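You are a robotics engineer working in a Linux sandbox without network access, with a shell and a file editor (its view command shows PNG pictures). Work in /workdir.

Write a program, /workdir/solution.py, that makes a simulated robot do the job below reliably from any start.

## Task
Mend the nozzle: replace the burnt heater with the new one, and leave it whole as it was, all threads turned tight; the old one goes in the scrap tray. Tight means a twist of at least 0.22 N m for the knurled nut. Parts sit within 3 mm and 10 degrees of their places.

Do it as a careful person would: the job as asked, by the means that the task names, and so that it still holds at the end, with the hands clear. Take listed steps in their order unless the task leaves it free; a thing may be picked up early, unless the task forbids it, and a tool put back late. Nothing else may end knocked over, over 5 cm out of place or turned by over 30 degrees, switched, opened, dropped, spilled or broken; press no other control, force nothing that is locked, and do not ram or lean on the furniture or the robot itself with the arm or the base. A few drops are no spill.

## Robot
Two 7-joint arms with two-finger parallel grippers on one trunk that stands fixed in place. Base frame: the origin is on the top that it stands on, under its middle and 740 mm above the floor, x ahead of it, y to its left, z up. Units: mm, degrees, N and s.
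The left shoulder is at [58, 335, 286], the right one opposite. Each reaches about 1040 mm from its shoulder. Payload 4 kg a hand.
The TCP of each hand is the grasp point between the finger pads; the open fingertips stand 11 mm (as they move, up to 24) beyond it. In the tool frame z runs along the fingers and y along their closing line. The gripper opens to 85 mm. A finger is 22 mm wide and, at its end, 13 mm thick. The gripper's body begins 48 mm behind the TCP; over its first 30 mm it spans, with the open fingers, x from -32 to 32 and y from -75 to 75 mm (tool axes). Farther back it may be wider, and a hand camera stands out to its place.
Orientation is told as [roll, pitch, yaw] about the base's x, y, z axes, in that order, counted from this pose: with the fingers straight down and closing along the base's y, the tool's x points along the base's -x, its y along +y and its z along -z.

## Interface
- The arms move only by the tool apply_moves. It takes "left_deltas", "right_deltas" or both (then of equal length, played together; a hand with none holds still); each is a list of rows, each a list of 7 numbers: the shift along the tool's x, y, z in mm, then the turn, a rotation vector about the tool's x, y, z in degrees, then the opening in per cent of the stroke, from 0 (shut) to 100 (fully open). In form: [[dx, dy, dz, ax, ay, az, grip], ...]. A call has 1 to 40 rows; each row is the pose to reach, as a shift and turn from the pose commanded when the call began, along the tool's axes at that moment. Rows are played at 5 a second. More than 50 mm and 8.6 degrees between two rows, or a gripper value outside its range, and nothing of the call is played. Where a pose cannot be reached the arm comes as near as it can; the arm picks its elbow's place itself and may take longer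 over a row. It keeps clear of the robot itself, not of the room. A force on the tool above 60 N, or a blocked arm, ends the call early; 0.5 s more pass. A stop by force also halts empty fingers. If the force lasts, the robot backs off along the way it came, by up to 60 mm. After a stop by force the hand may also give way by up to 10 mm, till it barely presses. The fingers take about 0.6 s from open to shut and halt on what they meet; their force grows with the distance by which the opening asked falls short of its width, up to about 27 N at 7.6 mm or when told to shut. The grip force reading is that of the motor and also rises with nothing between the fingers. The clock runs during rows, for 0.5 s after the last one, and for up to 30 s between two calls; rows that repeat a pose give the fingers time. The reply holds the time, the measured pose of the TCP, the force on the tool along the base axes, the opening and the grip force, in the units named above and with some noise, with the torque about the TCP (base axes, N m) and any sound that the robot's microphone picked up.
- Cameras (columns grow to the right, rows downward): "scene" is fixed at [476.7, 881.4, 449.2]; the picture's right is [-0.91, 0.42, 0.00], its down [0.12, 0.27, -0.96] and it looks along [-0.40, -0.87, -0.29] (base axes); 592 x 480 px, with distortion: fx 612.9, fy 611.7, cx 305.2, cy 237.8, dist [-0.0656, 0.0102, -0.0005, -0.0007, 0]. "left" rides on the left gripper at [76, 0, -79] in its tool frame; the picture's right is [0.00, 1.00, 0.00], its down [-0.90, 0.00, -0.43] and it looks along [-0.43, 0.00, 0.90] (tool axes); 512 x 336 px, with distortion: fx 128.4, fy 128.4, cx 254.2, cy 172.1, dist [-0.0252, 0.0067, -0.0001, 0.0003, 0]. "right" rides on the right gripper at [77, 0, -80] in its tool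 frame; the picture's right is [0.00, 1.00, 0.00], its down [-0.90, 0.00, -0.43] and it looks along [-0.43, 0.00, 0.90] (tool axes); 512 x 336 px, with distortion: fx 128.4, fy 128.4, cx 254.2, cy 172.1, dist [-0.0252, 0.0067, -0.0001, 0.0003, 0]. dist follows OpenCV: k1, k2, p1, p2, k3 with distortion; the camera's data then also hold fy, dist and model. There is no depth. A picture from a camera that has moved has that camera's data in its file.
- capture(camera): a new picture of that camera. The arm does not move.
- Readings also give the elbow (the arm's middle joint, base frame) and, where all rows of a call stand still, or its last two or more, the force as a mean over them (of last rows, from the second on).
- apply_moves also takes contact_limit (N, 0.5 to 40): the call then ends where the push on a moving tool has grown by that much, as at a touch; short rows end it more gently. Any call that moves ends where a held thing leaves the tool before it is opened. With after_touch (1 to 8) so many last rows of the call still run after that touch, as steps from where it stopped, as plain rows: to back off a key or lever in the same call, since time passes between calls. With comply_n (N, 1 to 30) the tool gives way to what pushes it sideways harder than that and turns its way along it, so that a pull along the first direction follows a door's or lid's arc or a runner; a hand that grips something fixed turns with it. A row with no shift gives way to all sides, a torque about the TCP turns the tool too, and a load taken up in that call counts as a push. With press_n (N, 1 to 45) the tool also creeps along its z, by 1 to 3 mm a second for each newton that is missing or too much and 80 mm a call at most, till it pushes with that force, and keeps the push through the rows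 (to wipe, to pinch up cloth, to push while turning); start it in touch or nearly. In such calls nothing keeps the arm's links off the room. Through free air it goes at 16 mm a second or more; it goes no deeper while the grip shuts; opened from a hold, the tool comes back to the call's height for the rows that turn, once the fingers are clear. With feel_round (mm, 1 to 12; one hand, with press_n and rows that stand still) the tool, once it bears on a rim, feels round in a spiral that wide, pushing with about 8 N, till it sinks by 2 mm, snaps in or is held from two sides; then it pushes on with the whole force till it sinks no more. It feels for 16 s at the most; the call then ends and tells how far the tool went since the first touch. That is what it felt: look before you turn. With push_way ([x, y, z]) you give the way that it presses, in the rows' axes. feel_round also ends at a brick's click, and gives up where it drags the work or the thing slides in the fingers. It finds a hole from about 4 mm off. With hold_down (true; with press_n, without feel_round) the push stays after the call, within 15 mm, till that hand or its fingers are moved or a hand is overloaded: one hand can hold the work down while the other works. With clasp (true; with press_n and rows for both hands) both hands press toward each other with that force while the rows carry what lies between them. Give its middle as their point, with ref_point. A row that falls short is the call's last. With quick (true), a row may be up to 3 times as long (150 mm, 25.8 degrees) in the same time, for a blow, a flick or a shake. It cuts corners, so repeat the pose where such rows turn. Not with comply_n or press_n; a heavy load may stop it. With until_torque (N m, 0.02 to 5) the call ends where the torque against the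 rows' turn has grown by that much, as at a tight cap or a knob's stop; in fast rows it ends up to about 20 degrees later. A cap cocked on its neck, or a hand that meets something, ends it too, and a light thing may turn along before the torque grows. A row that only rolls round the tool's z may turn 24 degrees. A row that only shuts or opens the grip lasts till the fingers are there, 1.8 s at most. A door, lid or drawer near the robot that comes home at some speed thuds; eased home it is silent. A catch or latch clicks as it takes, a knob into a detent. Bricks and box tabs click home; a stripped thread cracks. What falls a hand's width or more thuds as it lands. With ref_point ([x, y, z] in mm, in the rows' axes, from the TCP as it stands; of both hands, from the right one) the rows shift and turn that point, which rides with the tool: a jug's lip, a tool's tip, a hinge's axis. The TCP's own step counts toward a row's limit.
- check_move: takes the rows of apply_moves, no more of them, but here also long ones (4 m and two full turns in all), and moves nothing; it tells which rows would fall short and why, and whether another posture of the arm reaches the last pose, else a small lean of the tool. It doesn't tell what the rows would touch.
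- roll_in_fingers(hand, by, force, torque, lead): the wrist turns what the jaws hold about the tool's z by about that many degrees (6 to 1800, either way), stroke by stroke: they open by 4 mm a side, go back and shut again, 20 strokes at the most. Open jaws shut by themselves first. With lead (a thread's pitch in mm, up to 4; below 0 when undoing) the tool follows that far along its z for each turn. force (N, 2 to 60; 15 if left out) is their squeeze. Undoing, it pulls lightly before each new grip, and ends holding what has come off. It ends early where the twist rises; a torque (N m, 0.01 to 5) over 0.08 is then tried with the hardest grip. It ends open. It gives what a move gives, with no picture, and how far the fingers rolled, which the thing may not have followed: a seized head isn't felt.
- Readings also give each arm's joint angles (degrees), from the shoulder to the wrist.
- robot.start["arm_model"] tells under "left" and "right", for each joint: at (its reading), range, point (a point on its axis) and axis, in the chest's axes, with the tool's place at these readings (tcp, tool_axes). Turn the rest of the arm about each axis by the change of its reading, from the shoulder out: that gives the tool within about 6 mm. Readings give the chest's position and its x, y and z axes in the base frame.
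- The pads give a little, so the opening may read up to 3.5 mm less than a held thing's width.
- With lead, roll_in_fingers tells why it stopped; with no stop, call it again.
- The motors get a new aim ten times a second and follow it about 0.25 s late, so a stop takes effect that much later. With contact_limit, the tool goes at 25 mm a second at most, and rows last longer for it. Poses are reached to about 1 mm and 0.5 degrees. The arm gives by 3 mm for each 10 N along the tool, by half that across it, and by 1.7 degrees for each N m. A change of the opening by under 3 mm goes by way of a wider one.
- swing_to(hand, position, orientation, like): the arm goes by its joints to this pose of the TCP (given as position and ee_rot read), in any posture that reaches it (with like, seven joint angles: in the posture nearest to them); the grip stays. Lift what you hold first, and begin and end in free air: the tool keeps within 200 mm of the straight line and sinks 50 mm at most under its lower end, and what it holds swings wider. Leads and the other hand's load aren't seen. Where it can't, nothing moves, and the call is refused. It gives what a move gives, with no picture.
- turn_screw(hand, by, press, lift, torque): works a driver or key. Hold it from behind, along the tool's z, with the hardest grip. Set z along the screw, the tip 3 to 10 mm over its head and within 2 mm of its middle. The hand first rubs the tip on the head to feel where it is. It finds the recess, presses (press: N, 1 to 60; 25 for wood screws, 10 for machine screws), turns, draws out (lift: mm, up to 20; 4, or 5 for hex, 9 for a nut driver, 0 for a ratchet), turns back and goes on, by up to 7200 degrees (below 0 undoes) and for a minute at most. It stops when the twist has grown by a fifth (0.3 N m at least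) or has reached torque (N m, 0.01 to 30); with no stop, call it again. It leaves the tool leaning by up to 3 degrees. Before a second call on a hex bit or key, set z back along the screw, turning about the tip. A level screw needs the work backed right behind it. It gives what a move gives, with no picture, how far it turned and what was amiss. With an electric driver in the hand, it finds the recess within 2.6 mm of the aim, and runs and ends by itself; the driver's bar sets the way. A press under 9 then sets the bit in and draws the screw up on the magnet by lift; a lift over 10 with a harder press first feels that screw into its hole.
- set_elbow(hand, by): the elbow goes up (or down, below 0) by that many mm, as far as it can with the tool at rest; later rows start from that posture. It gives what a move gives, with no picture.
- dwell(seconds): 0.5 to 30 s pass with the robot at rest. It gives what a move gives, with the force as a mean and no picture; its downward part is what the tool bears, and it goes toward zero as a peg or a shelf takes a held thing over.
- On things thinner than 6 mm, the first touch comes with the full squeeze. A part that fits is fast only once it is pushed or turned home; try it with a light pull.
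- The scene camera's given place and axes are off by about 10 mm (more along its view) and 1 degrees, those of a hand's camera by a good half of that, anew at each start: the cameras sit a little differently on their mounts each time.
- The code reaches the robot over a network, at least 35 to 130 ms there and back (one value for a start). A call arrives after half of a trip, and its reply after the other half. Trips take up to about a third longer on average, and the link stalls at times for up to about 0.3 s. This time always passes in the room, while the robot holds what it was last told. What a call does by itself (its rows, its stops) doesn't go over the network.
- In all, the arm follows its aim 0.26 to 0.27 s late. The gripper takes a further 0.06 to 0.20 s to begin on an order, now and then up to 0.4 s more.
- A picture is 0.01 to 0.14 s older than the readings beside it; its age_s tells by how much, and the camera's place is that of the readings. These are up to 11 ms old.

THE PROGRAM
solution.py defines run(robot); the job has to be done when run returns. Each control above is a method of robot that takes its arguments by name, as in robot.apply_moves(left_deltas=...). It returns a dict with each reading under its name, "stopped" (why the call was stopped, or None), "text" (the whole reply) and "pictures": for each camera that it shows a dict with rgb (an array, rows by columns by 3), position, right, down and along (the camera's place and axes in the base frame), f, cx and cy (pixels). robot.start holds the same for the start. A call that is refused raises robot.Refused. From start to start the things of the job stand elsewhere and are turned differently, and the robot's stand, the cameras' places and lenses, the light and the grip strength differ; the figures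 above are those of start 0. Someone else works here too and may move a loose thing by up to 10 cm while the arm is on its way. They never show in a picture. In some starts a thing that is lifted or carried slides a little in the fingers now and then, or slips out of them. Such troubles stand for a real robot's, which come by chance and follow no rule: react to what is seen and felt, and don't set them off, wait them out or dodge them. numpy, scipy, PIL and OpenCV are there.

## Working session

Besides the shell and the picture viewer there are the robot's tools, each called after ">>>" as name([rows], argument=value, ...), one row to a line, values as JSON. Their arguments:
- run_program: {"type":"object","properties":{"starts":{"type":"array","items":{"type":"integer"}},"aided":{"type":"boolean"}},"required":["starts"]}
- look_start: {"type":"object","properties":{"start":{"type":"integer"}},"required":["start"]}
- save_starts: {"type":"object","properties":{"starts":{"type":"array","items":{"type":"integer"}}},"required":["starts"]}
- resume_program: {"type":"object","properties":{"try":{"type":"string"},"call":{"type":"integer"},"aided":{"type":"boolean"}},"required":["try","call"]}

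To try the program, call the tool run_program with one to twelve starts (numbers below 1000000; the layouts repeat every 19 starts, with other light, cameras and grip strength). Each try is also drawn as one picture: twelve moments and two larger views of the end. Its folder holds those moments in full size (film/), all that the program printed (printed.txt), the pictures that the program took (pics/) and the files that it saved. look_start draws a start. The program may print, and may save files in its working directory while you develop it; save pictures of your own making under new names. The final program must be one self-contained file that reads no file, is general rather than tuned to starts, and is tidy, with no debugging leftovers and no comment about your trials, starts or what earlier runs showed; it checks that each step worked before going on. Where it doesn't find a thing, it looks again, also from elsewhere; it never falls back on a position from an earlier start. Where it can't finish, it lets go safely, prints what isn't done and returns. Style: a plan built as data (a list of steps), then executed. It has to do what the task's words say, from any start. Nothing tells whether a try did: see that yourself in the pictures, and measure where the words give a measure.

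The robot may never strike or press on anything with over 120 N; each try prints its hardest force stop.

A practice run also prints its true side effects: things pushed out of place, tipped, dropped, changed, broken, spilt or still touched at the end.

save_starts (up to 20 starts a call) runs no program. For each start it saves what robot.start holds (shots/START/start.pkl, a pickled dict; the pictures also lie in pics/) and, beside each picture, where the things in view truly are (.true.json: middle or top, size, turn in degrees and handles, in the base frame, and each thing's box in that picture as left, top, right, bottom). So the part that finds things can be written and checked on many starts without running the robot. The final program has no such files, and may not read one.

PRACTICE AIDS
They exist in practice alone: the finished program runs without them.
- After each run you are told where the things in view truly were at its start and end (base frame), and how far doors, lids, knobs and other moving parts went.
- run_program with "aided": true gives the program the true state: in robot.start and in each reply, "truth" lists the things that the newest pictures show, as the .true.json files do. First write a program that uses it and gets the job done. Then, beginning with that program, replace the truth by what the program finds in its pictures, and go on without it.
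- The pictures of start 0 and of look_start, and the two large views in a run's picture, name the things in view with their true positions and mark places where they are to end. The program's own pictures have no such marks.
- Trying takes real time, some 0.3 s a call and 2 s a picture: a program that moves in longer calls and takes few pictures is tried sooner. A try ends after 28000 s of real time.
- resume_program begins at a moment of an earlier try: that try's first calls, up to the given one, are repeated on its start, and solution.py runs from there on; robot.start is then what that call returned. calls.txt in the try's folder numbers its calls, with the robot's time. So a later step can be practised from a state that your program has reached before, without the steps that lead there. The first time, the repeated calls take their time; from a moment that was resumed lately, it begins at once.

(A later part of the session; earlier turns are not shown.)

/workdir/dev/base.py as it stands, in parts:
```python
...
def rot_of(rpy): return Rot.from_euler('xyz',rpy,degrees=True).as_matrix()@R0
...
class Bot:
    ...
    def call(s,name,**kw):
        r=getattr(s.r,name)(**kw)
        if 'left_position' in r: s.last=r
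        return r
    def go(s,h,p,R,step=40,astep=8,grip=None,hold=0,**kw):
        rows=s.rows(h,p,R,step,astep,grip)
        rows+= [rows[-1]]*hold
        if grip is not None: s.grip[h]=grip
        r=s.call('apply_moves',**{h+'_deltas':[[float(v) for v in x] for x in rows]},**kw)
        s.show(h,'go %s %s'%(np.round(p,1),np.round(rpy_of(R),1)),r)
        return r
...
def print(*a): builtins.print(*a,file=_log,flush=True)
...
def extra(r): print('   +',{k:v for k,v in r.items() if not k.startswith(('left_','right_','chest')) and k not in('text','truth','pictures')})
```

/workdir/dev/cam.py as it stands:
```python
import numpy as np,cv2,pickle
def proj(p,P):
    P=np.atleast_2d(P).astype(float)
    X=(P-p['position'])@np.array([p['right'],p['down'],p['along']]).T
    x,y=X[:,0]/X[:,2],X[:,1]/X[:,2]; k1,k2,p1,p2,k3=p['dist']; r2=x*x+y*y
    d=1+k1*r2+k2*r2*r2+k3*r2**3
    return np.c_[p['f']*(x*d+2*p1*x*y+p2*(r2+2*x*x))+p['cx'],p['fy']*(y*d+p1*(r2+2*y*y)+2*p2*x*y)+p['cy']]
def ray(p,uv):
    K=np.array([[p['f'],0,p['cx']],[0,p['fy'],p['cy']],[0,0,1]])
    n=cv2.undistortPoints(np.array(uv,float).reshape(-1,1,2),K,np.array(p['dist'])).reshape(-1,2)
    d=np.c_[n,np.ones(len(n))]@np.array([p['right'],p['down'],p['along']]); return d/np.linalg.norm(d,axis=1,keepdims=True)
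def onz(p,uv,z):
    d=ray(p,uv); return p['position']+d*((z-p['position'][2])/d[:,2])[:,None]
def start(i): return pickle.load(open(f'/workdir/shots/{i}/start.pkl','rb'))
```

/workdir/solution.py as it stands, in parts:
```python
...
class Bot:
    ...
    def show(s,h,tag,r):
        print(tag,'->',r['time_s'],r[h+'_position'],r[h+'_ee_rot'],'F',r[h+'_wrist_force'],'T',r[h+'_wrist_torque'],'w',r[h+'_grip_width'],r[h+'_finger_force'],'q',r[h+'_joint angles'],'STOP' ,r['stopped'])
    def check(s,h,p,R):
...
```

>>> resume_program(try="runs/007_start7", call=116, aided=true)

```text
start 7: the program ran to its end; ended at 361 s after 55 calls; force stops 0; side effects: nz burnt is still touched; picture: runs/008_start7/film.png
truly, at the start (base frame, mm): heater middle [219.0, 216.0, 25.0], turned -99.0 degrees; heat guard middle [130.0, 100.0, 80.0], turned 90.0 degrees; clamp ring middle [130.0, 100.0, 115.0], turned 90.0 degrees; knurled nut middle [130.0, 100.0, 126.0], turned 90.0 degrees; burnt heater middle [142.0, 100.0, 75.0], turned 90.0 degrees; scrap tray top [150.0, -180.0, 4.0], turned 87.0 degrees
truly, at the end (base frame, mm): heater middle [219.0, 216.0, 25.0], turned -99.0 degrees; heat guard middle [234.0, 95.0, 30.0], turned 90.0 degrees; clamp ring middle [244.0, -69.0, 5.0], turned 90.0 degrees; knurled nut middle [238.0, 10.0, 8.0], turned 83.0 degrees; burnt heater middle [142.0, 103.0, 130.0], turned 96.0 degrees; scrap tray top [150.0, -180.0, 4.0], turned 87.0 degrees; scrap tray middle [150.0, -180.0, 15.0], turned 87.0 degrees; leaflet middle [-196.0, 120.0, 133.0], turned 101.0 degrees
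```

```bash
cd /workdir; cat runs/008_start7/out.txt | tr -d ','
```

```text
seat [129.8 100.5 107.9] [0.0 0.0 -0.3] F [0.1 -0.9 1.7] T [-0.01 -0.01 0.01] stopped in row 22 (right hand): the force on the tool change [([142.0 101.0 75.0] 90.0 0)]
yaw 2 [130.8 100.1 111.2] [0.0 0.1 1.5] F [-2.81 -1.37 -2.15] T [-0.09 0.05 -0.17]  [([142.0 100.0 78.0] 92.0 0)]
yaw 4 [131.3 100.1 111.2] [0.0 0.1 3.5] F [-2.25 -3.09 -1.69] T [-0.2 0.06 -0.46]  [([142.0 100.0 78.0] 92.0 0)]
yaw 6 [131.2 100.0 111.5] [-0.1 -0.4 6.1] F [-0.93 -2.47 -3.59] T [-0.15 0.0 -0.44]  [([142.0 100.0 79.0] 92.0 1)]
yaw 8 [130.8 100.2 111.7] [-0.2 0.1 7.8] F [-0.37 -3.67 -1.27] T [-0.17 0.03 -0.41]  [([142.0 100.0 79.0] 92.0 1)]
yaw 0 [130.4 100.6 111.0] [0.5 -0.1 2.2] F [1.44 -2.04 -0.51] T [-0.14 -0.06 0.6]  [([142.0 100.0 78.0] 87.0 0)]
yaw -2 [129.8 100.5 110.9] [0.1 -0.1 -2.2] F [0.8 -0.14 -0.5] T [0.07 -0.03 0.54]  [([142.0 100.0 78.0] 87.0 0)]
yaw -4 [130.0 100.3 110.9] [0.3 0.2 -4.2] F [-0.83 2.43 -0.23] T [0.12 0.06 0.45]  [([142.0 100.0 78.0] 87.0 0)]
yaw -6 [130.5 100.4 110.8] [-0.1 0.0 -6.0] F [-0.96 2.54 -0.36] T [0.11 0.02 0.46]  [([142.0 100.0 78.0] 87.0 0)]
yaw -8 [130.8 100.1 111.0] [0.0 0.0 -8.2] F [-0.45 4.01 -2.83] T [0.18 0.05 0.34]  [([142.0 100.0 78.0] 87.0 0)]
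yaw 0 [131.1 99.6 111.8] [-0.3 -0.1 -1.9] F [-0.76 1.47 -0.32] T [0.03 0.01 -0.66]  [([142.0 100.0 79.0] 93.0 0)]
push 1.5 0 [131.5 100.2 125.3] [0.0 0.1 -0.2] F [0.21 -0.61 -1.37] T [0.04 0.0 0.02]  [([142.0 101.0 92.0] 93.0 0)]
push 3 0 [131.6 100.1 125.0] [-0.1 0.3 -0.1] F [-3.49 -0.65 -0.67] T [-0.01 0.06 0.03]  [([142.0 101.0 92.0] 93.0 1)]
push 0 0 [131.6 100.0 124.9] [0.1 -0.2 0.0] F [-2.77 -1.03 -0.82] T [-0.03 0.06 0.0]  [([142.0 101.0 92.0] 93.0 0)]
push 0 1.5 [131.5 100.4 124.4] [-0.3 0.1 0.1] F [-2.2 -2.96 -0.53] T [-0.08 0.03 0.0]  [([142.0 101.0 91.0] 93.0 0)]
push 0 3 [131.0 100.7 124.4] [-0.3 -0.1 0.2] F [-1.24 -4.92 -2.48] T [-0.08 0.02 -0.02]  [([142.0 101.0 91.0] 93.0 0)]
push 0 0 [130.9 100.5 125.6] [0.0 -0.2 -0.2] F [-0.55 -3.72 -1.06] T [-0.17 0.0 -0.02]  [([142.0 101.0 92.0] 93.0 0)]
above 1.5 0 {} [131.7 100.6 179.7] [-0.3 0.0 0.0] F [-1.3 -0.4 -1.4] T [0.03 0.01 0.0]  [([142.0 101.0 146.0] 93.0 0)]
   down [130.7 100.1 116.5] [-0.1 -0.1 -0.2] F [-2.6 -1.6 0.2] T [-0.09 0.1 -0.04] stopped in row 19 (right hand): the force on the tool change [([142.0 100.0 84.0] 93.0 1)]
above 0 1.5 {} [130.3 101.3 179.9] [0.2 0.1 -0.1] F [-0.1 -0.1 -1.1] T [-0.01 0.04 -0.01]  [([141.0 102.0 147.0] 93.0 0)]
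   down [130.8 100.3 116.3] [-0.4 -0.1 -0.2] F [-0.2 -2.8 -0.1] T [-0.03 0.09 -0.01] stopped in row 18 (right hand): the force on the tool change [([142.0 101.0 84.0] 93.0 1)]
above 3 0 {} [133.3 99.7 180.3] [0.2 0.2 0.3] F [-0.8 -0.3 -1.4] T [-0.04 0.03 0.03]  [([144.0 100.0 147.0] 93.0 1)]
   down [131.3 99.8 116.8] [0.1 -0.1 -0.3] F [-2.4 -0.2 0.3] T [0.02 0.08 -0.05] stopped in row 19 (right hand): the force on the tool change [([142.0 100.0 84.0] 93.0 1)]
above 0 3 {} [130.2 103.0 180.5] [-0.4 0.0 0.3] F [-0.5 0.2 0.2] T [0.04 0.01 0.03]  [([141.0 104.0 147.0] 95.0 1)]
   down [130.9 100.6 118.1] [-0.2 -0.2 0.3] F [0.6 -4.3 1.4] T [-0.02 -0.07 -0.01] stopped in row 19 (right hand): the force on the tool change [([142.0 102.0 85.0] 95.0 1)]
above 1.5 0 {'comply_n': 2} [132.5 100.2 179.3] [-0.1 0.3 -0.2] F [-0.8 -0.7 -1.9] T [0.0 0.01 -0.02]  [([143.0 101.0 146.0] 95.0 0)]
   down [130.7 100.2 117.3] [-0.1 0.0 -0.2] F [-0.9 -0.6 0.9] T [-0.02 -0.03 0.01] stopped in row 19 (right hand): the force on the tool change [([142.0 101.0 85.0] 95.0 1)]
above 0 1.5 {'comply_n': 2} [130.4 101.6 180.2] [0.0 0.0 0.3] F [-0.2 0.6 -1.4] T [0.03 0.02 0.0]  [([141.0 103.0 148.0] 96.0 1)]
   down [130.4 100.2 117.3] [0.1 -0.2 0.3] F [-0.2 -1.9 0.4] T [-0.01 -0.02 -0.01] stopped in row 19 (right hand): the force on the tool change [([142.0 101.0 85.0] 96.0 1)]
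above 3 0 {'comply_n': 2} [133.2 100.3 179.1] [0.2 -0.3 0.3] F [-0.6 -1.2 -0.8] T [0.01 -0.01 0.0]  [([144.0 102.0 146.0] 96.0 1)]
   down [130.9 99.9 117.7] [0.0 0.1 0.0] F [-1.2 -0.2 -0.5] T [-0.01 0.06 0.01] stopped in row 19 (right hand): the force on the tool change [([142.0 101.0 85.0] 96.0 1)]
above 0 3 {'comply_n': 2} [130.4 103.1 179.3] [-0.4 -0.1 -0.3] F [0.1 -0.6 -1.0] T [0.01 0.03 -0.01]  [([141.0 104.0 146.0] 96.0 1)]
   down [130.9 102.7 163.2] [-1.3 -0.2 -0.2] F [0.6 -0.6 0.7] T [-0.11 0.02 0.0] stopped in row 7 (right hand): the force on the tool changed [([142.0 103.0 130.0] 96.0 2)]
```

```bash
cd /workdir
cat > dev/e7.py <<'EOF'
def run(robot):
    b=Bot(robot); h='right'; D=rot_of([0,0,0]); b.grip[h]=0
    out=open('out.txt','w')
    def S(tag,r,name='knurled nut'):
        builtins.print(tag,r[h+'_position'],r[h+'_ee_rot'],'F',r.get(h+'_mean force',r[h+'_wrist_force']),'T',r[h+'_wrist_torque'],(r['stopped'] or '')[:200].replace('stopped in row','').replace('(right hand): ',''),[(t['centre'][2],t['yaw'],t['tilt']) for t in r['truth'] if t['name']==name],file=out,flush=True); return r
    def mv(rows,**kw): return b.call('apply_moves',right_deltas=[[float(v) for v in x] for x in rows],**kw)
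    Z=[0]*6
    R=rot_of([0,0,90])
    b.go(h,[131,100.5,175],R,hold=2)
    S('down',b.go(h,[131,100.5,140],R,step=2,contact_limit=5))
    for k in range(22):
        r=S('turn %d'%k,mv([[0,0,(1.0 if k<2 else 0)+1.5*15*i/360,0,0,15*i,0] for i in range(1,7)],until_torque=0.15))
        if r['stopped']: break
        if k<3:
            S('   pull',mv([[0,0,-2,0,0,0,0]]+[[0,0,-3.5,0,0,0,0]]*3)); mv([[0,0,3.5-(1.0 if k<2 else 0),0,0,0,0]]*2)
        mv([Z+[60]]*2+[[0,0,0,0,0,-15*i,60] for i in range(1,7)]+[[0,0,0,0,0,-90,60]]+[[0,0,0,0,0,-90,0]]*4)
    y=b.last[h+'_ee_rot'][2]
    mv([Z+[60]]*2+[[0,0,0,0,0,-(90-y)*i/6,60] for i in range(1,7)]+[[0,0,0,0,0,-(90-y),60]]+[[0,0,0,0,0,-(90-y),0]]*4)
    for k in range(24):
        S('tight',mv([[0,0,0,0,0,1.5,0]]+[[0,0,0,0,0,3,0]]*2))
    extra(b.last)
EOF
cat dev/base.py dev/e7.py > solution.py
```

```text
(no output)
```

>>> resume_program(try="runs/006_start7", call=54, aided=true)

```text
start 7: the program ran to its end; ended at 325 s after 66 calls; force stops 0; side effects: nz nut is still touched; picture: runs/009_start7/film.png
truly, at the start (base frame, mm): heater middle [219.0, 216.0, 25.0], turned -99.0 degrees; heat guard middle [130.0, 100.0, 80.0], turned 90.0 degrees; clamp ring middle [130.0, 100.0, 115.0], turned 90.0 degrees; knurled nut middle [130.0, 100.0, 126.0], turned 90.0 degrees; burnt heater middle [142.0, 100.0, 75.0], turned 90.0 degrees; scrap tray top [150.0, -180.0, 4.0], turned 87.0 degrees
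truly, at the end (base frame, mm): heater middle [219.0, 216.0, 25.0], turned -99.0 degrees; heat guard middle [130.0, 100.0, 80.0], turned 90.0 degrees; clamp ring middle [130.0, 100.0, 114.0], turned 90.0 degrees; knurled nut middle [130.0, 100.0, 126.0], turned 67.0 degrees; burnt heater middle [142.0, 100.0, 75.0], turned 90.0 degrees; scrap tray top [150.0, -180.0, 4.0], turned 87.0 degrees; scrap tray middle [150.0, -180.0, 15.0], turned 87.0 degrees; leaflet middle [-196.0, 120.0, 133.0], turned 101.0 degrees
```

```bash
cd /workdir; cat runs/009_start7/out.txt | tr -d ',' ; tail -1 runs/009_start7/log.txt
```

```text
down [131.7 100.4 158.7] [0.0 -0.2 89.7] F [-0.8 -0.5 0.2] T [-0.01 0.01 0.0]  11 the force on the tool changed by as much as was asked; the commanded pose now lies on the row's line as far along as the tool got [(143.0 179.0 0)]
turn 0 [131.0 100.1 157.0] [0.3 -0.1 -0.1] F [-0.2 -0.9 -0.8] T [0.02 0.03 -0.02]  [(141.0 90.0 0)]
   pull [131.1 100.5 160.2] [0.3 -0.1 0.1] F [-0.08 0.17 -0.89] T [-0.01 0.01 -0.02]  [(144.0 90.0 0)]
turn 1 [130.9 100.0 157.6] [-0.2 -0.2 -0.4] F [0.8 -2.6 3.7] T [0.0 -0.03 0.06]  [(132.0 -1.0 0)]
   pull [130.9 100.0 157.6] [-0.2 -0.2 -0.1] F [1.98 -0.23 -6.8] T [0.07 -0.09 -0.02]  [(132.0 0.0 0)]
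turn 2 [130.8 100.1 157.6] [0.0 -0.1 -0.3] F [0.0 -3.0 0.5] T [0.0 -0.06 -0.01]  [(132.0 -91.0 0)]
   pull [130.8 100.1 157.6] [0.0 -0.1 -0.4] F [2.16 -0.09 -7.93] T [0.09 -0.08 -0.07]  [(132.0 -91.0 0)]
turn 3 [131.4 100.1 157.3] [-0.1 -0.3 -0.5] F [1.2 -3.3 3.8] T [0.09 -0.08 0.02]  [(131.0 179.0 0)]
turn 4 [130.4 100.1 156.4] [-0.1 -0.1 -0.3] F [-0.2 -2.9 1.8] T [0.02 -0.05 0.03]  [(131.0 88.0 0)]
turn 5 [130.0 100.0 155.4] [-0.1 -0.2 -0.5] F [-2.0 -3.0 0.9] T [-0.14 0.09 0.03]  [(131.0 -2.0 0)]
turn 6 [131.4 99.9 155.0] [-0.1 0.0 -0.3] F [3.3 -1.2 0.2] T [0.07 -0.02 -0.02]  [(130.0 -93.0 0)]
turn 7 [131.0 100.0 155.3] [-0.2 0.0 -0.3] F [0.5 -0.1 0.0] T [-0.26 0.04 0.0]  [(130.0 177.0 0)]
turn 8 [130.7 99.8 155.1] [-0.1 -0.1 -0.6] F [-0.4 -4.4 4.4] T [-0.17 0.06 0.02]  [(129.0 86.0 0)]
turn 9 [131.1 100.0 154.7] [0.0 -0.2 -0.2] F [-0.8 -1.3 3.7] T [0.02 -0.03 0.01]  [(129.0 -4.0 0)]
turn 10 [131.5 100.1 154.2] [-0.1 0.0 -0.6] F [1.9 -2.3 3.0] T [-0.15 -0.01 0.03]  [(129.0 -95.0 0)]
turn 11 [130.8 100.0 153.9] [0.0 -0.3 -0.7] F [2.3 -1.3 3.4] T [0.05 0.05 0.06]  [(128.0 174.0 0)]
turn 12 [130.7 99.8 152.8] [0.1 -0.2 -0.6] F [0.8 -0.9 2.6] T [0.12 0.0 0.03]  [(128.0 83.0 0)]
turn 13 [130.7 99.7 152.4] [0.1 -0.3 -0.3] F [2.1 -1.2 0.3] T [0.06 -0.05 -0.08]  [(128.0 -8.0 0)]
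turn 14 [131.4 99.9 152.5] [0.0 0.1 -0.5] F [1.5 -1.4 0.6] T [0.05 -0.02 -0.04]  [(127.0 -100.0 0)]
turn 15 [130.8 99.9 151.4] [0.0 0.0 -0.5] F [0.5 -2.7 0.0] T [0.05 -0.01 -0.03]  [(127.0 169.0 0)]
turn 16 [131.0 99.9 151.9] [0.1 0.2 3.4] F [-0.9 0.9 -0.5] T [0.0 0.0 -0.26]  6 the torque grew by the amount asked; the commanded pose is now the measured one [(126.0 80.0 0)]
tight [130.2 100.3 152.6] [0.4 -0.1 88.3] F [-1.6 1.8 1.9] T [0.13 0.35 0.05]  [(126.0 77.0 0)]
tight [130.2 100.2 152.5] [0.5 -0.1 85.5] F [-2.4 2.3 0.1] T [-0.12 -0.4 0.47]  [(126.0 75.0 0)]
tight [130.2 100.1 152.5] [0.4 -0.1 82.8] F [-1.9 0.7 0.4] T [-0.08 -0.26 0.32]  [(126.0 72.0 0)]
tight [130.2 100.0 152.5] [0.3 -0.1 80.0] F [-3.3 2.2 0.5] T [-0.09 -0.16 0.74]  [(126.0 70.0 0)]
tight [130.1 99.9 152.3] [0.4 -0.1 77.2] F [-1.7 -0.4 1.5] T [-0.09 -0.17 0.69]  [(126.0 68.0 0)]
tight [130.3 100.8 152.3] [0.3 0.2 73.6] F [-1.4 -0.8 0.4] T [-0.08 -0.12 0.62]  [(126.0 68.0 0)]
tight [130.4 100.7 152.3] [0.5 0.1 70.8] F [-3.8 0.3 -0.5] T [-0.08 -0.12 0.55]  [(126.0 68.0 0)]
tight [130.3 100.4 152.3] [0.4 0.1 67.8] F [-3.3 -0.5 0.6] T [0.07 0.19 0.47]  [(126.0 68.0 0)]
tight [130.4 100.0 152.3] [0.3 0.1 64.4] F [-1.3 0.5 0.1] T [-0.05 -0.12 0.41]  [(126.0 68.0 0)]
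tight [130.4 100.0 152.3] [0.3 0.2 61.4] F [-4.0 -0.7 0.2] T [-0.09 -0.12 0.28]  [(126.0 68.0 0)]
tight [130.6 100.2 152.3] [0.4 0.1 58.1] F [-2.9 1.1 -0.2] T [-0.05 -0.07 0.23]  [(126.0 68.0 0)]
tight [130.6 100.2 152.3] [0.4 0.1 55.0] F [-2.8 1.5 0.0] T [0.17 0.27 -0.13]  [(126.0 68.0 0)]
tight [130.7 100.4 152.2] [0.3 0.1 52.5] F [-2.9 0.8 2.7] T [-0.06 -0.02 0.51]  [(126.0 68.0 0)]
tight [130.7 100.2 152.2] [0.5 0.2 50.1] F [-3.5 1.5 -0.3] T [0.01 0.04 0.77]  [(126.0 68.0 0)]
tight [130.6 100.2 152.1] [0.4 0.0 47.2] F [-2.1 0.2 0.6] T [0.03 0.09 0.77]  [(126.0 67.0 0)]
tight [130.8 100.3 152.0] [0.5 -0.1 44.1] F [-3.3 2.1 0.4] T [-0.13 -0.1 0.63]  [(126.0 67.0 0)]
tight [130.8 100.5 151.9] [0.2 0.1 40.8] F [-2.2 0.7 0.7] T [0.21 0.22 0.51]  [(126.0 67.0 0)]
tight [130.6 100.3 151.8] [0.3 0.1 37.7] F [-1.1 1.7 -0.9] T [-0.14 -0.14 0.43]  [(126.0 67.0 0)]
tight [130.5 100.2 151.8] [0.3 0.1 34.5] F [0.4 -1.1 1.5] T [0.11 0.1 0.35]  [(126.0 67.0 0)]
tight [130.7 100.3 151.8] [0.2 0.1 31.1] F [0.2 0.2 -0.1] T [0.25 0.16 0.29]  [(126.0 67.0 0)]
tight [130.4 100.1 151.8] [0.2 0.1 28.1] F [0.1 0.8 -0.2] T [0.21 0.16 0.19]  [(126.0 67.0 0)]
tight [130.6 100.2 151.9] [0.3 0.2 25.1] F [-2.2 2.9 -0.7] T [0.13 0.12 0.15]  [(126.0 67.0 0)]
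tight [130.6 100.0 151.9] [0.4 0.2 22.4] F [-0.8 4.1 0.4] T [-0.32 -0.13 0.2]  [(126.0 67.0 0)]
tight [130.0 99.8 151.8] [0.4 0.2 20.1] F [-2.8 0.4 0.3] T [0.31 0.11 0.59]  [(126.0 67.0 0)]
   + {'stopped': None, 'time_s': 325.3, "right joints allow a turn about the tool's z of": [330.0, -120.0]}
```

```bash
cd /workdir
mkdir -p src; cat > src/a_geom.py <<'EOF'
"""Mend the nozzle: swap its burnt heater for the new one and put it together again.

Lengths are in mm, angles in degrees, and poses are 4 x 4 matrices in the robot's base frame.
"""
from collections import namedtuple
from dataclasses import dataclass, field

import cv2
import numpy as np
from scipy.spatial.transform import Rotation


class Trouble(Exception):
    """A step did not work out."""


# ---------------------------------------------------------------- geometry

def spin(axis, degrees):
    """Rotation about 'x', 'y' or 'z' as a pose; an array of angles gives an array of poses."""
    angle = np.radians(degrees)
    i, j = {'x': (1, 2), 'y': (2, 0), 'z': (0, 1)}[axis]
    pose = np.tile(np.eye(4), np.shape(angle) + (1, 1))
    pose[..., i, i] = pose[..., j, j] = np.cos(angle)
    pose[..., j, i] = np.sin(angle)
    pose[..., i, j] = -np.sin(angle)
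    return pose


def at(x=0.0, y=0.0, z=0.0, yaw=0.0):
    """Upright pose at a point; arrays give an array of poses."""
    x, y, z, yaw = np.broadcast_arrays(x, y, z, yaw)
    pose = spin('z', yaw)
    pose[..., :3, 3] = np.stack([x, y, z], -1)
    return pose


def twist(step):
    """Pose from a shift and a rotation vector."""
    pose = at(*step[:3])
    pose[:3, :3] = Rotation.from_rotvec(step[3:], degrees=True).as_matrix()
    return pose


def step_between(start, end):
    """Shift and rotation vector that lead from one pose to another, in the first one's axes."""
    relative = np.linalg.inv(start) @ end
    return np.r_[relative[:3, 3], Rotation.from_matrix(relative[:3, :3]).as_rotvec(degrees=True)]


def carry(pose, points):
    """Points given in a pose's frame, in the base frame."""
    return np.asarray(points, float) @ np.swapaxes(pose[..., :3, :3], -1, -2) + pose[..., None, :3, 3]


def place_of(pose):
    return pose[..., :3, 3]


def yaw_of(pose):
    """Heading of a pose, taken from its y axis so that a tilt about that axis leaves it alone."""
    return np.degrees(np.arctan2(-pose[..., 0, 1], pose[..., 1, 1]))


def raised(pose, height):
    return at(z=height) @ pose


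def wrap(degrees):
    return (degrees + 180.0) % 360.0 - 180.0


def norm(vectors):
    return np.linalg.norm(vectors, axis=-1)


def unit(vectors):
    return vectors / np.maximum(norm(vectors), 1e-9)[..., None]


def dot(a, b):
    return np.sum(a * b, -1)


def tool_pose(x, y, z, yaw, tilt=0.0):
    """Tool pointing down with its camera on the side that yaw names; tilt leans the wrist that way."""
    return at(x, y, z, yaw) @ spin('y', tilt) @ spin('x', 180.0)


def tool_numbers(pose):
    """The inverse of tool_pose."""
    level = spin('z', -yaw_of(pose)) @ pose
    return np.r_[place_of(pose), yaw_of(pose), np.degrees(np.arctan2(-level[0, 2], -level[2, 2]))]


Solid = namedtuple('Solid', 'pose half radius')


def block(pose, low, high):
    low, high = np.array(low, float), np.array(high, float)
    return Solid(pose @ at(*(low + high) / 2), (high - low) / 2, 0.0)


def drum(pose, radius, bottom, top):
    return Solid(pose @ at(z=(bottom + top) / 2), np.array([0, 0, (top - bottom) / 2]), radius)


def rod(start, end, radius):
    start, end = np.array(start, float), np.array(end, float)
    x, y, z = end - start
    pose = at(*start, np.degrees(np.arctan2(y, x))) @ spin('y', np.degrees(np.arctan2(np.hypot(x, y), z)))
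    return drum(pose, radius, 0, norm(end - start))


def distance_to(solids, points):
    """Distance from each point to the nearest solid, negative inside."""
    nearest = np.full(np.shape(points)[:-1], 1e4)
    for solid in solids:
        over = np.abs((points - place_of(solid.pose)) @ solid.pose[:3, :3]) - solid.half
        x, y, z = over[..., 0], over[..., 1], over[..., 2]
        side = np.hypot(np.maximum(x, 0), np.maximum(y, 0)) + np.minimum(np.maximum(x, y), 0) - solid.radius
        gap = np.hypot(np.maximum(side, 0), np.maximum(z, 0)) + np.minimum(np.maximum(side, z), 0)
        nearest = np.minimum(nearest, gap)
    return nearest


# ---------------------------------------------------------------- the robot's body

STROKE = 85.0
UPPER_ARM, FOREARM, HAND = 420.8, 314.3, 309.5
FINGERS_DOWN = spin('y', 180.0)
MAST = [drum(at(), 48, 0, 95), block(at(), (-112, -30, 90), (70, 30, 116)),
        rod((0, 0, 110), (-190, 0, 1000), 19)]


def fingertip(width):
    """How far the fingertips stand beyond the TCP at this opening."""
    return 57.15 * np.sqrt(1 - (width / 114.3 - 0.103) ** 2) - 32.85


def hand_balls(width):
    """Balls (x, y, z, radius) in the tool frame that cover the hand at this opening."""
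    tip, half = fingertip(width), width / 2
    finger = [(-5, half + 6, tip - 7, 8), (5, half + 6, tip - 7, 8), (0, half + 6, tip - 20, 13),
              (0, half + 9, tip - 35, 15), (0, half + 16, tip - 52, 19), (0, 50, -62, 23), (52, 22, -168, 26)]
    body = [(0, 0, -z, 43) for z in (88, 125, 165, 205, 245, 280)]
    cameras = [(86, 0, -90, 25), (55, 0, -110, 16), (-46, 0, -105, 28)]
    return np.array(finger + [(x, -y, z, r) for x, y, z, r in finger] + body + cameras, float)


def posture(shoulder, poses, swivel=0.0):
    """Joint angles, elbows and wrists for tool poses, the elbow swung from upright by swivel."""
    side = np.sign(shoulder[1])
    wrist = place_of(poses) - HAND * poses[..., :3, 2]
    span = norm(wrist - shoulder)[..., None]
    out = (wrist - shoulder) / span
    up = unit(np.array([0, 0, 1.0]) - out[..., 2:] * out)
    up = np.cos(np.radians(swivel)) * up + np.sin(np.radians(swivel)) * np.cross(out, up)
    along = np.clip((UPPER_ARM ** 2 - FOREARM ** 2 + span ** 2) / (2 * span), -UPPER_ARM + 0.01, UPPER_ARM - 0.01)
    upper = along * out + np.sqrt(UPPER_ARM ** 2 - along ** 2) * up
    lower = wrist - shoulder - upper

    def aim(frame, direction, prefer):
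        """Roll and bend that point a frame's z along a direction, the roll within 90 degrees of prefer."""
        x, y, z = np.moveaxis(np.einsum('...ji,...j->...i', frame[..., :3, :3], direction), -1, 0)
        roll, bend = np.degrees(np.arctan2(y, x)), np.degrees(np.arctan2(np.hypot(x, y), z))
        flip = np.abs(wrap(roll - prefer)) > 90 if prefer is not None else False
        roll, bend = wrap(roll + 180 * flip), np.where(flip, -bend, bend)
        return frame @ spin('z', roll) @ spin('y', bend), roll, bend

    frame, q1, q2 = aim(np.eye(4), upper, np.degrees(np.arctan2(out[..., 1], out[..., 0])))
    frame, q3, q4 = aim(frame, lower, None)
    frame, q5, q6 = aim(frame, poses[..., :3, 2], 0.0)
    q7 = wrap(yaw_of(np.swapaxes(frame, -1, -2) @ poses) - 180)
    joints = np.stack([-side * q1, q2, side * q3, q4, side * q5, q6, side * q7], -1)
    return joints, shoulder + upper, wrist


def joint_room(joints):
    """Degrees left to the nearest joint's comfortable limit."""
    limits = np.array([165, 100, 165, 143, 165, 112, 150])
    return np.minimum(np.min(limits - np.abs(joints), -1), joints[..., 3] - 20)


def arm_solids(shoulder, elbow, tool, width):
    """A resting arm as an obstacle."""
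    wrist = carry(tool, [(0, 0, -HAND)])[0]
    joints = [drum(at(*point), radius, -radius, radius) for point, radius in ((elbow, 62), (wrist, 52))]
    return joints + [rod(shoulder, elbow, 56), rod(elbow, wrist, 50), drum(tool, 45, -HAND, -48),
                     block(tool, (-62, -75, -185), (105, 75, -45)),
                     block(tool, (-15, -width / 2 - 25, -50), (15, width / 2 + 25, fingertip(width)))]


def pedestal(shoulder):
    foot = at(*shoulder[:2])
    return [drum(foot, 48, 0, 220), block(foot, (-56, -26, 0), (0, 26, 85)), drum(foot, 66, 220, 335)]
EOF
cat > dev/ov.py <<'EOF'
import sys; sys.path.insert(0,'dev')
from cam import *
exec(open('src/a_geom.py').read())
from PIL import Image
def wire(im,p,s,sc,col):
    a=np.linspace(0,2*np.pi,33)
    if s.radius: ring=np.c_[s.radius*np.cos(a),s.radius*np.sin(a)]
    else: ring=np.array([(1,1),(1,-1),(-1,-1),(-1,1),(1,1)])*s.half[:2]
    U=[proj(p,carry(s.pose,np.c_[ring,np.full(len(ring),z)])) for z in(-s.half[2],s.half[2])]
    cv2.polylines(im,[cv2.convexHull(((np.vstack(U)+.5)*sc).astype(np.int32))],True,col,1,cv2.LINE_AA)
ims=[]
for i in (7,12,10):
    d=start(i);p=d['pictures']['scene'];sc=2
    im=cv2.resize(p['rgb'],None,fx=sc,fy=sc,interpolation=cv2.INTER_CUBIC)
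    for h,s in (('left',1),('right',-1)):
        sh=np.array([60,330*s,286.]); T=at(*d[h+'_position'])@FINGERS_DOWN
        q,e,w=posture(sh,T); print(q.round(),d[h+'_joint angles'],e.round(),d[h+'_elbow'],tool_numbers(T))
        B=hand_balls(85);P=carry(T,B[:,:3]);U=proj(p,P);z=(P-p['position'])@p['along']
        for u,r in zip(U,B[:,3]*p['f']/z): cv2.circle(im,tuple(((u+.5)*sc).astype(int)),int(r*sc),(0,255,0),1,cv2.LINE_AA)
        for so in pedestal(sh)+arm_solids(sh,np.array(d[h+'_elbow']),T,85)[:4]: wire(im,p,so,sc,(255,0,255))
    for so in MAST: wire(im,p,so,sc,(255,255,0))
    ims.append(im)
Image.fromarray(np.hstack([ims[0][:,:1000][::1,:],ims[1][:,200:1050]])).save('/tmp/m.png')
EOF
python3 dev/ov.py
```

```text
[  -0.   -7.    0.   96.    0.   92. -180.] [69.7, -16.8, 50.4, 97.1, 12.9, 93.7, 160.3] [  5. 330. 703.] [25.6, 440.5, 691.8] [ 3.1960000e+02  3.3030000e+02  4.0220000e+02 -0.0000000e+00
 -7.0167093e-15]
[ 38.  28.  -0.  55.  -0.  97. 142.] [36.8, 28.0, -2.8, 55.2, 1.3, 96.7, 140.9] [ 215. -208.  658.] [218.8, -216.8, 656.7] [ 4.5960000e+02 -1.4000000e+01  3.8480000e+02 -0.0000000e+00
 -7.0167093e-15]
[ -23.   -4.   -0.   88.    0.   97. -157.] [-43.1, -4.1, -17.4, 87.0, -1.2, 96.9, -154.3] [ 31. 317. 706.] [34.1, 311.9, 705.0] [ 3.1710000e+02  4.4130000e+02  4.3330000e+02 -0.0000000e+00
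 -7.0167093e-15]
[ 48.  22.  -0.  72.  -0.  86. 132.] [49.3, 21.9, 2.5, 72.0, -0.9, 86.1, 133.0] [ 166. -213.  676.] [168.7, -211.4, 676.4] [ 3.7580000e+02  1.9800000e+01  3.4480000e+02 -0.0000000e+00
 -7.0167093e-15]
[ -28.    9.    0.   86.    0.   84. -152.] [4.5, 10.3, 40.4, 87.4, -6.7, 84.7, -144.0] [121. 362. 701.] [139.5, 331.5, 697.0] [ 3.9700000e+02  5.0930000e+02  3.5980000e+02 -0.0000000e+00
 -7.0167093e-15]
[ 50.  25.  -0.  73.   0.  82. 130.] [50.6, 25.0, 1.0, 73.3, -0.4, 81.7, 130.4] [ 174. -193.  667.] [179.3, -196.5, 664.1] [ 3.7330000e+02  4.5700000e+01  3.1190000e+02 -0.0000000e+00
 -7.0167093e-15]
```

View /tmp/m.png

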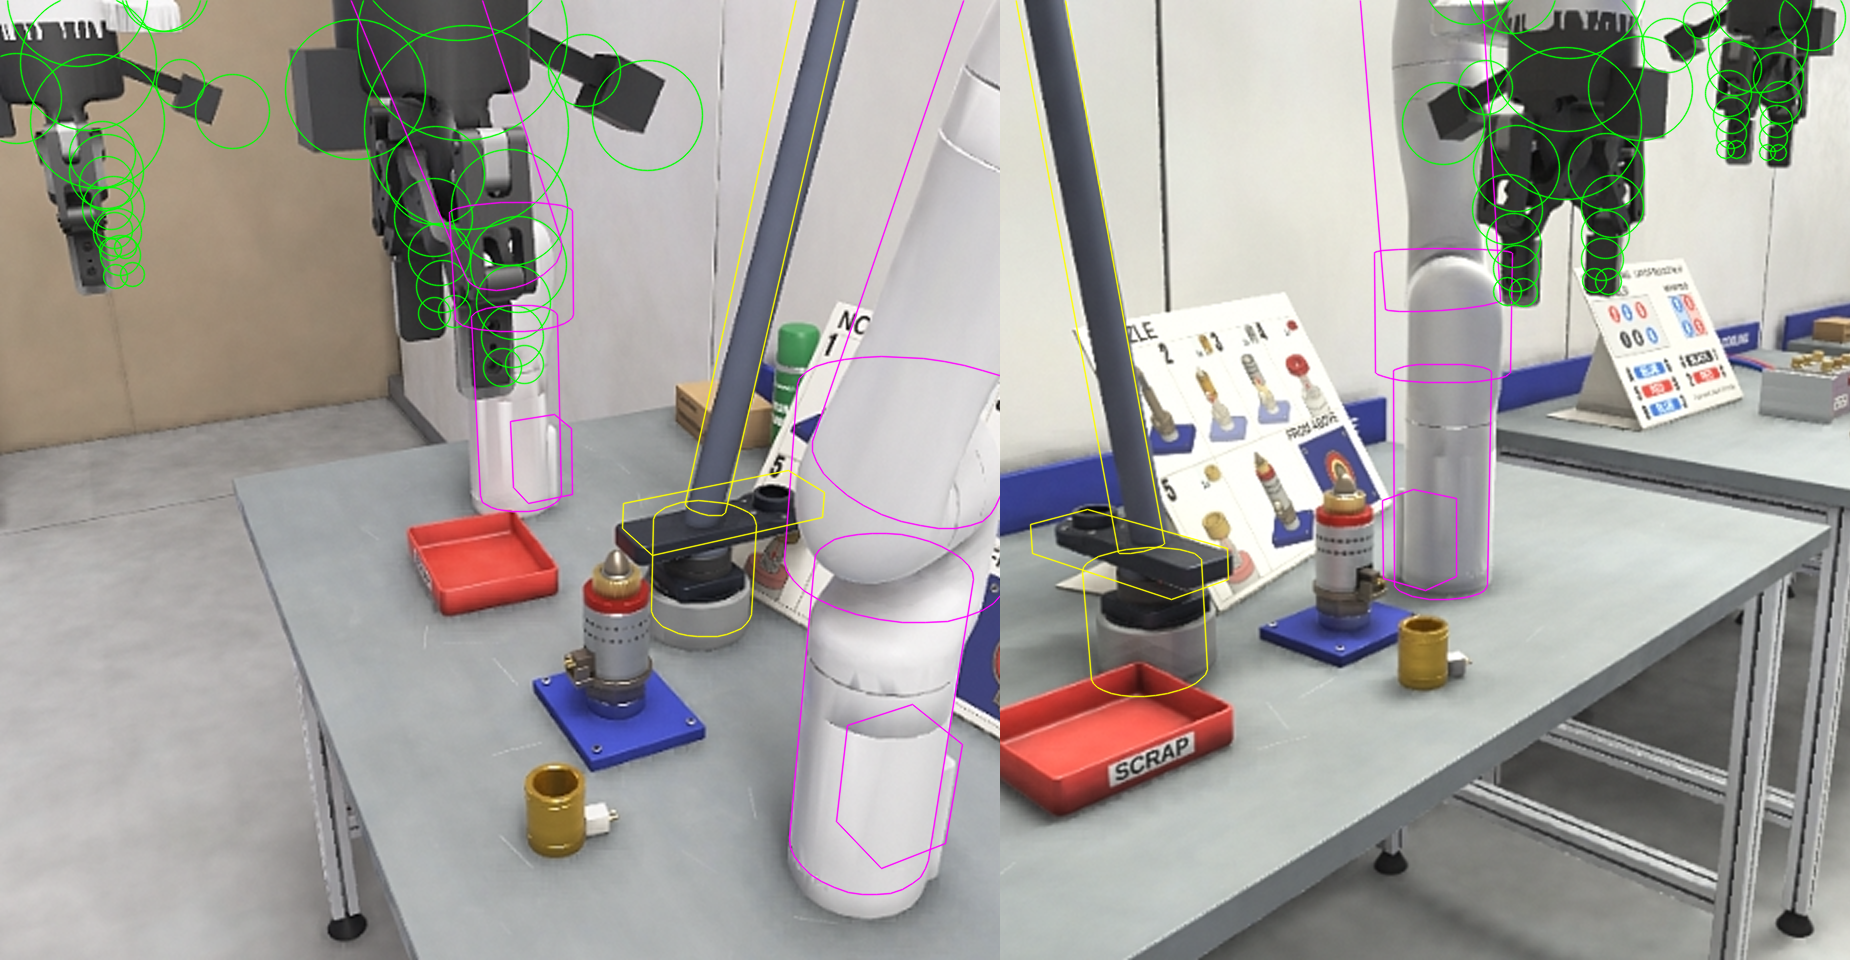

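```bash
cd /workdir; sed -i 's/cameras = \[(86, 0, -90, 25), (55, 0, -110, 16), (-46, 0, -105, 28)\]/cameras = [(82, 0, -90, 22), (55, 0, -108, 14), (-46, 0, -100, 28)]/; s/block(foot, (-56, -26, 0), (0, 26, 85))/block(foot, (-56, -26, 0), (0, 26, 135))/' src/a_geom.py
cat > src/d_arm.py <<'EOF'


# ---------------------------------------------------------------- moving one arm

def path_through(corners, mm, degrees):
    """Tool poses along straight legs between corners given as (x, y, z, yaw, tilt)."""
    numbers = []
    for start, end in zip(corners, corners[1:]):
        change = np.subtract(end, start)
        count = int(np.ceil(max(norm(change[:3]) / mm, norm(change[3:]) / degrees, 1e-6)))
        numbers += [start + change * k / count for k in range(1, count + 1)]
    return tool_pose(*np.transpose(numbers))


class Arm:
    """One arm: its readings, its commanded pose and its plain moves."""

    def __init__(self, robot, name, readings):
        self.robot, self.name, self.readings = robot, name, readings
        x, y, _ = robot.start['arm_model'][name]['point'][0]
        self.shoulder = np.array([x, y, 0.0]) + robot.start['chest position']
        self.side = np.sign(y)
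        self.aim = self.pose
        self.opening = STROKE
        self.load = None

    def reading(self, what):
        return np.array(self.readings[f'{self.name}_{what}'], float)

    @property
    def pose(self):
        pose = at(*self.reading('position'))
        pose[:3, :3] = Rotation.from_euler('xyz', self.reading('ee_rot'), degrees=True).as_matrix()
        return pose @ FINGERS_DOWN

    @property
    def width(self):
        return float(self.reading('grip_width'))

    def solids(self):
        return arm_solids(self.shoulder, self.reading('elbow'), self.pose, self.width)

    def rows(self, poses, openings):
        percent = np.clip(np.broadcast_to(openings, len(poses)) / STROKE * 100, 0, 100)
        rows = [[*step_between(self.aim, pose).tolist(), float(grip)] for pose, grip in zip(poses, percent)]
        return {f'{self.name}_deltas': rows}

    def play(self, poses, openings=None, **options):
        """Run through the poses, one row each. Returns why the robot stopped early, or None."""
        openings = np.broadcast_to(self.opening if openings is None else openings, len(poses))
        for first in range(0, len(poses), 40):
            batch, grips = poses[first:first + 40], openings[first:first + 40]
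            reply = self.robot.apply_moves(**self.rows(batch, grips), **options)
            self.readings.update(reply)
            stopped = reply['stopped']
            if not stopped and norm(place_of(self.pose) - place_of(batch[-1])) > 12:
                stopped = 'the arm fell short'
            if stopped:
                self.aim = self.aim_after_stop(batch, stopped)
                return stopped
            self.aim, self.opening = batch[-1], float(grips[-1])
        return None

    def aim_after_stop(self, poses, why):
        if "row's line" not in why:
            return self.pose
        ends = np.concatenate([[self.aim], poses])
        start, leg = place_of(ends[:-1]), np.diff(place_of(ends), axis=0)
        share = np.clip(dot(place_of(self.pose) - start, leg) / np.maximum(dot(leg, leg), 1e-9), 0, 1)
        row = np.argmin(norm(start + share[:, None] * leg - place_of(self.pose)))
        return ends[row] @ twist(step_between(ends[row], ends[row + 1]) * share[row])

    def line(self, goal, mm=30.0, degrees=8.0):
        step = step_between(self.aim, goal)
        count = int(np.ceil(max(norm(step[:3]) / mm, norm(step[3:]) / degrees, 1)))
        return [self.aim @ twist(step * k / count) for k in range(1, count + 1)]

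    def go(self, goal, mm=30.0, **options):
        """Straight move. Returns why the robot stopped early, or None."""
        return self.play(self.line(goal, mm), **options)

    def set_opening(self, width):
        self.play([self.aim] * 3, width)

    def mean_force(self):
        self.play([self.aim] * 4)
        return self.reading('mean force')

    def can_follow(self, poses):
        poses = poses[::-1][::len(poses) // 40 + 1][::-1]
        return 'fall short' not in self.robot.check_move(**self.rows(poses, self.opening))['text']

    def swing(self, goal):
        """Go by the joints to a pose, elbow up. Returns whether the arm got there."""
        angles = Rotation.from_matrix((goal @ FINGERS_DOWN)[:3, :3]).as_euler('xyz', degrees=True)
        try:
            reply = self.robot.swing_to(hand=self.name, position=place_of(goal).tolist(), orientation=angles.tolist(),
                                        like=posture(self.shoulder, goal)[0].tolist())
        except self.robot.Refused:
            return False
        self.readings.update(reply)
        arrived = not reply['stopped'] and norm(place_of(self.pose) - place_of(goal)) < 8
        self.aim = goal if arrived else self.pose
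        return arrived

    def room(self, poses, width, solids, load=()):
        """Margin at each tool pose: clearance beyond the least allowed, or room in the joints."""
        joints, elbow, wrist = posture(self.shoulder, poses)
        hand = np.vstack([hand_balls(width), *load])
        points = carry(poses, hand[:, :3])
        high = hand[:, 2] < -55
        bench = np.min(points[..., high, 2] - hand[high, 3], -1)
        share = np.linspace(0, 1, 7)[:, None]
        forearm = wrist[..., None, :] + share * (elbow - wrist)[..., None, :]
        upper_arm = elbow[..., None, :] + 0.7 * share * (self.shoulder - elbow)[..., None, :]
        points = np.concatenate([points, forearm], -2)
        gaps = distance_to(solids + pedestal(self.shoulder), points) - np.r_[hand[:, 3], np.full(7, 48)]
        clearance = np.minimum(np.min(gaps, -1), np.min(distance_to(solids, upper_arm), -1) - 56)
        return np.minimum(np.minimum(clearance, bench) - 6, 2 * joint_room(joints))
EOF
cat > dev/logx.py <<'EOF'


# ================= dev only
import builtins, pickle, time
_log = open('log.txt', 'w')
def log(*a): builtins.print(*a, file=_log, flush=True)
class Spy:
    """wraps the robot: logs calls, saves pictures with the truth"""
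    def __init__(s, robot):
        s.r = robot; s.start = robot.start; s.Refused = robot.Refused; s.n = 0; s.last = dict(robot.start); s.calls = 0; s.truth = {}
        s.note(robot.start)
        pickle.dump(robot.start, open('start.pkl', 'wb'))
    def note(s, r):
        for t in r.get('truth', []):
            if 'centre' in t:
                o = s.truth.get(t['name']); s.truth[t['name']] = t
    def __getattr__(s, name):
        def f(**kw):
            t = time.time()
            try: r = getattr(s.r, name)(**kw)
            except s.Refused as e:
                s.calls += 1
                log('   #%d REFUSED' % s.calls, name, str(e)[:300]); raise
            s.calls += 1; s.note(r)
            if name == 'capture':
                pickle.dump(dict(r, readings={k: v for k, v in s.last.items() if k not in ('pictures', 'text', 'truth', 'arm_model')}, known=dict(s.truth), tag=getattr(s, 'tag', None) if 'tag' in s.__dict__ else None), open('snap%03d_%s.pkl' % (s.n, kw['camera']), 'wb'))
                log('   #%d snap%03d_%s' % (s.calls, s.n, kw['camera'])); s.n += 1
            elif name == 'check_move':
                if 'fall short' in r['text']: log('   #%d check' % s.calls, r['text'][:100], '...', r['text'][-160:])
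            else:
                s.last.update(r)
                h = kw.get('hand') or [k[:-7] for k in kw if k.endswith('_deltas')][0]
                ex = {k: v for k, v in r.items() if not k.startswith(('left', 'right', 'chest')) and k not in ('text', 'truth', 'pictures', 'stopped', 'time_s')}
                log(('   #%d %s %s t%.0f p%s r%s F%s T%.2f w%.1f q%s %s %s' % (s.calls, name[:5], h[0], r['time_s'], r[h + '_position'], r[h + '_ee_rot'], r.get(h + '_mean force', r[h + '_wrist_force']), r[h + '_wrist_torque'][2], r[h + '_grip_width'], [round(q) for q in r[h + '_joint angles']], (r['stopped'] or '').replace('stopped in row', 'STOP').replace('the force on the tool changed by as much as was asked; the commanded pose now lies on the row\'s line, as far along as the tool got', 'touch'), ex or '')).replace(',', ''))
            return r
        return f
EOF
cat > dev/e8.py <<'EOF'
def run(robot):
    robot=Spy(robot); rd=dict(robot.start)
    arms=[Arm(robot,n,rd) for n in('left','right')]
    arms.sort(key=lambda a:-a.side*a.pose[1,3])
    for a in arms:
        a.go(raised(a.aim,max(0,400-a.aim[2,3])),45)
        for p in (tool_pose(340,a.side*170,400,-a.side*10),tool_pose(330,a.side*540,400,a.side*20),tool_pose(70,a.side*730,400,a.side*70)):
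            log('swing',a.swing(p)); robot.capture(camera=a.name)
    robot.capture(camera='scene')
    x,y,_=robot.truth['knurled nut']['centre']
    best=[]
    yaws=np.arange(-180,180,15.)
    for a,o in (arms,arms[::-1]):
        sol=MAST+pedestal(o.shoulder)+o.solids()
        r=np.minimum(a.room(tool_pose(x,y,108,yaws),62,sol),a.room(tool_pose(x,y,190,yaws),85,sol))
        log(a.name,r.round()); best.append((np.clip(r,0,25).sum(),a,r))
    _,a,r=max(best,key=lambda t:t[0])
    az=np.degrees(np.arctan2(y-a.shoulder[1],x-a.shoulder[0]))
    ok=np.sort(wrap(yaws[r>3]-az))+az
    log(ok)
    def travel(p):
        q=tool_numbers(a.aim); g=np.array(p,float); q[3]=wrap(q[3]-az)+az
        path=path_through([q,np.r_[q[:2],max(q[2],g[2]),q[3:]],np.r_[g[:2],max(q[2],g[2]),g[3:]],g],40,8)
        if a.can_follow(path): log(a.play(path))
        else: log('swing',a.swing(tool_pose(*g)))
        robot.capture(camera=a.name)
    m=ok[len(ok)//2]
    a.swing(tool_pose(300,y*.5+a.side*100,400,az))
    travel([x+40,y+a.side*50,300,m,0])
    for k,yw in enumerate((ok[0],m,ok[-1])):
        travel([x,y,(190,230,190)[k],yw,0])
    travel([x,y,165,ok[-2],0])
    travel([x,y,165,ok[1],0])
    travel([x+70,y+a.side*40,230,ok[1],0])
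    a.go(raised(a.aim,150))
EOF
cat src/a_geom.py src/d_arm.py dev/logx.py dev/e8.py > solution.py
```

```text
(no output)
```

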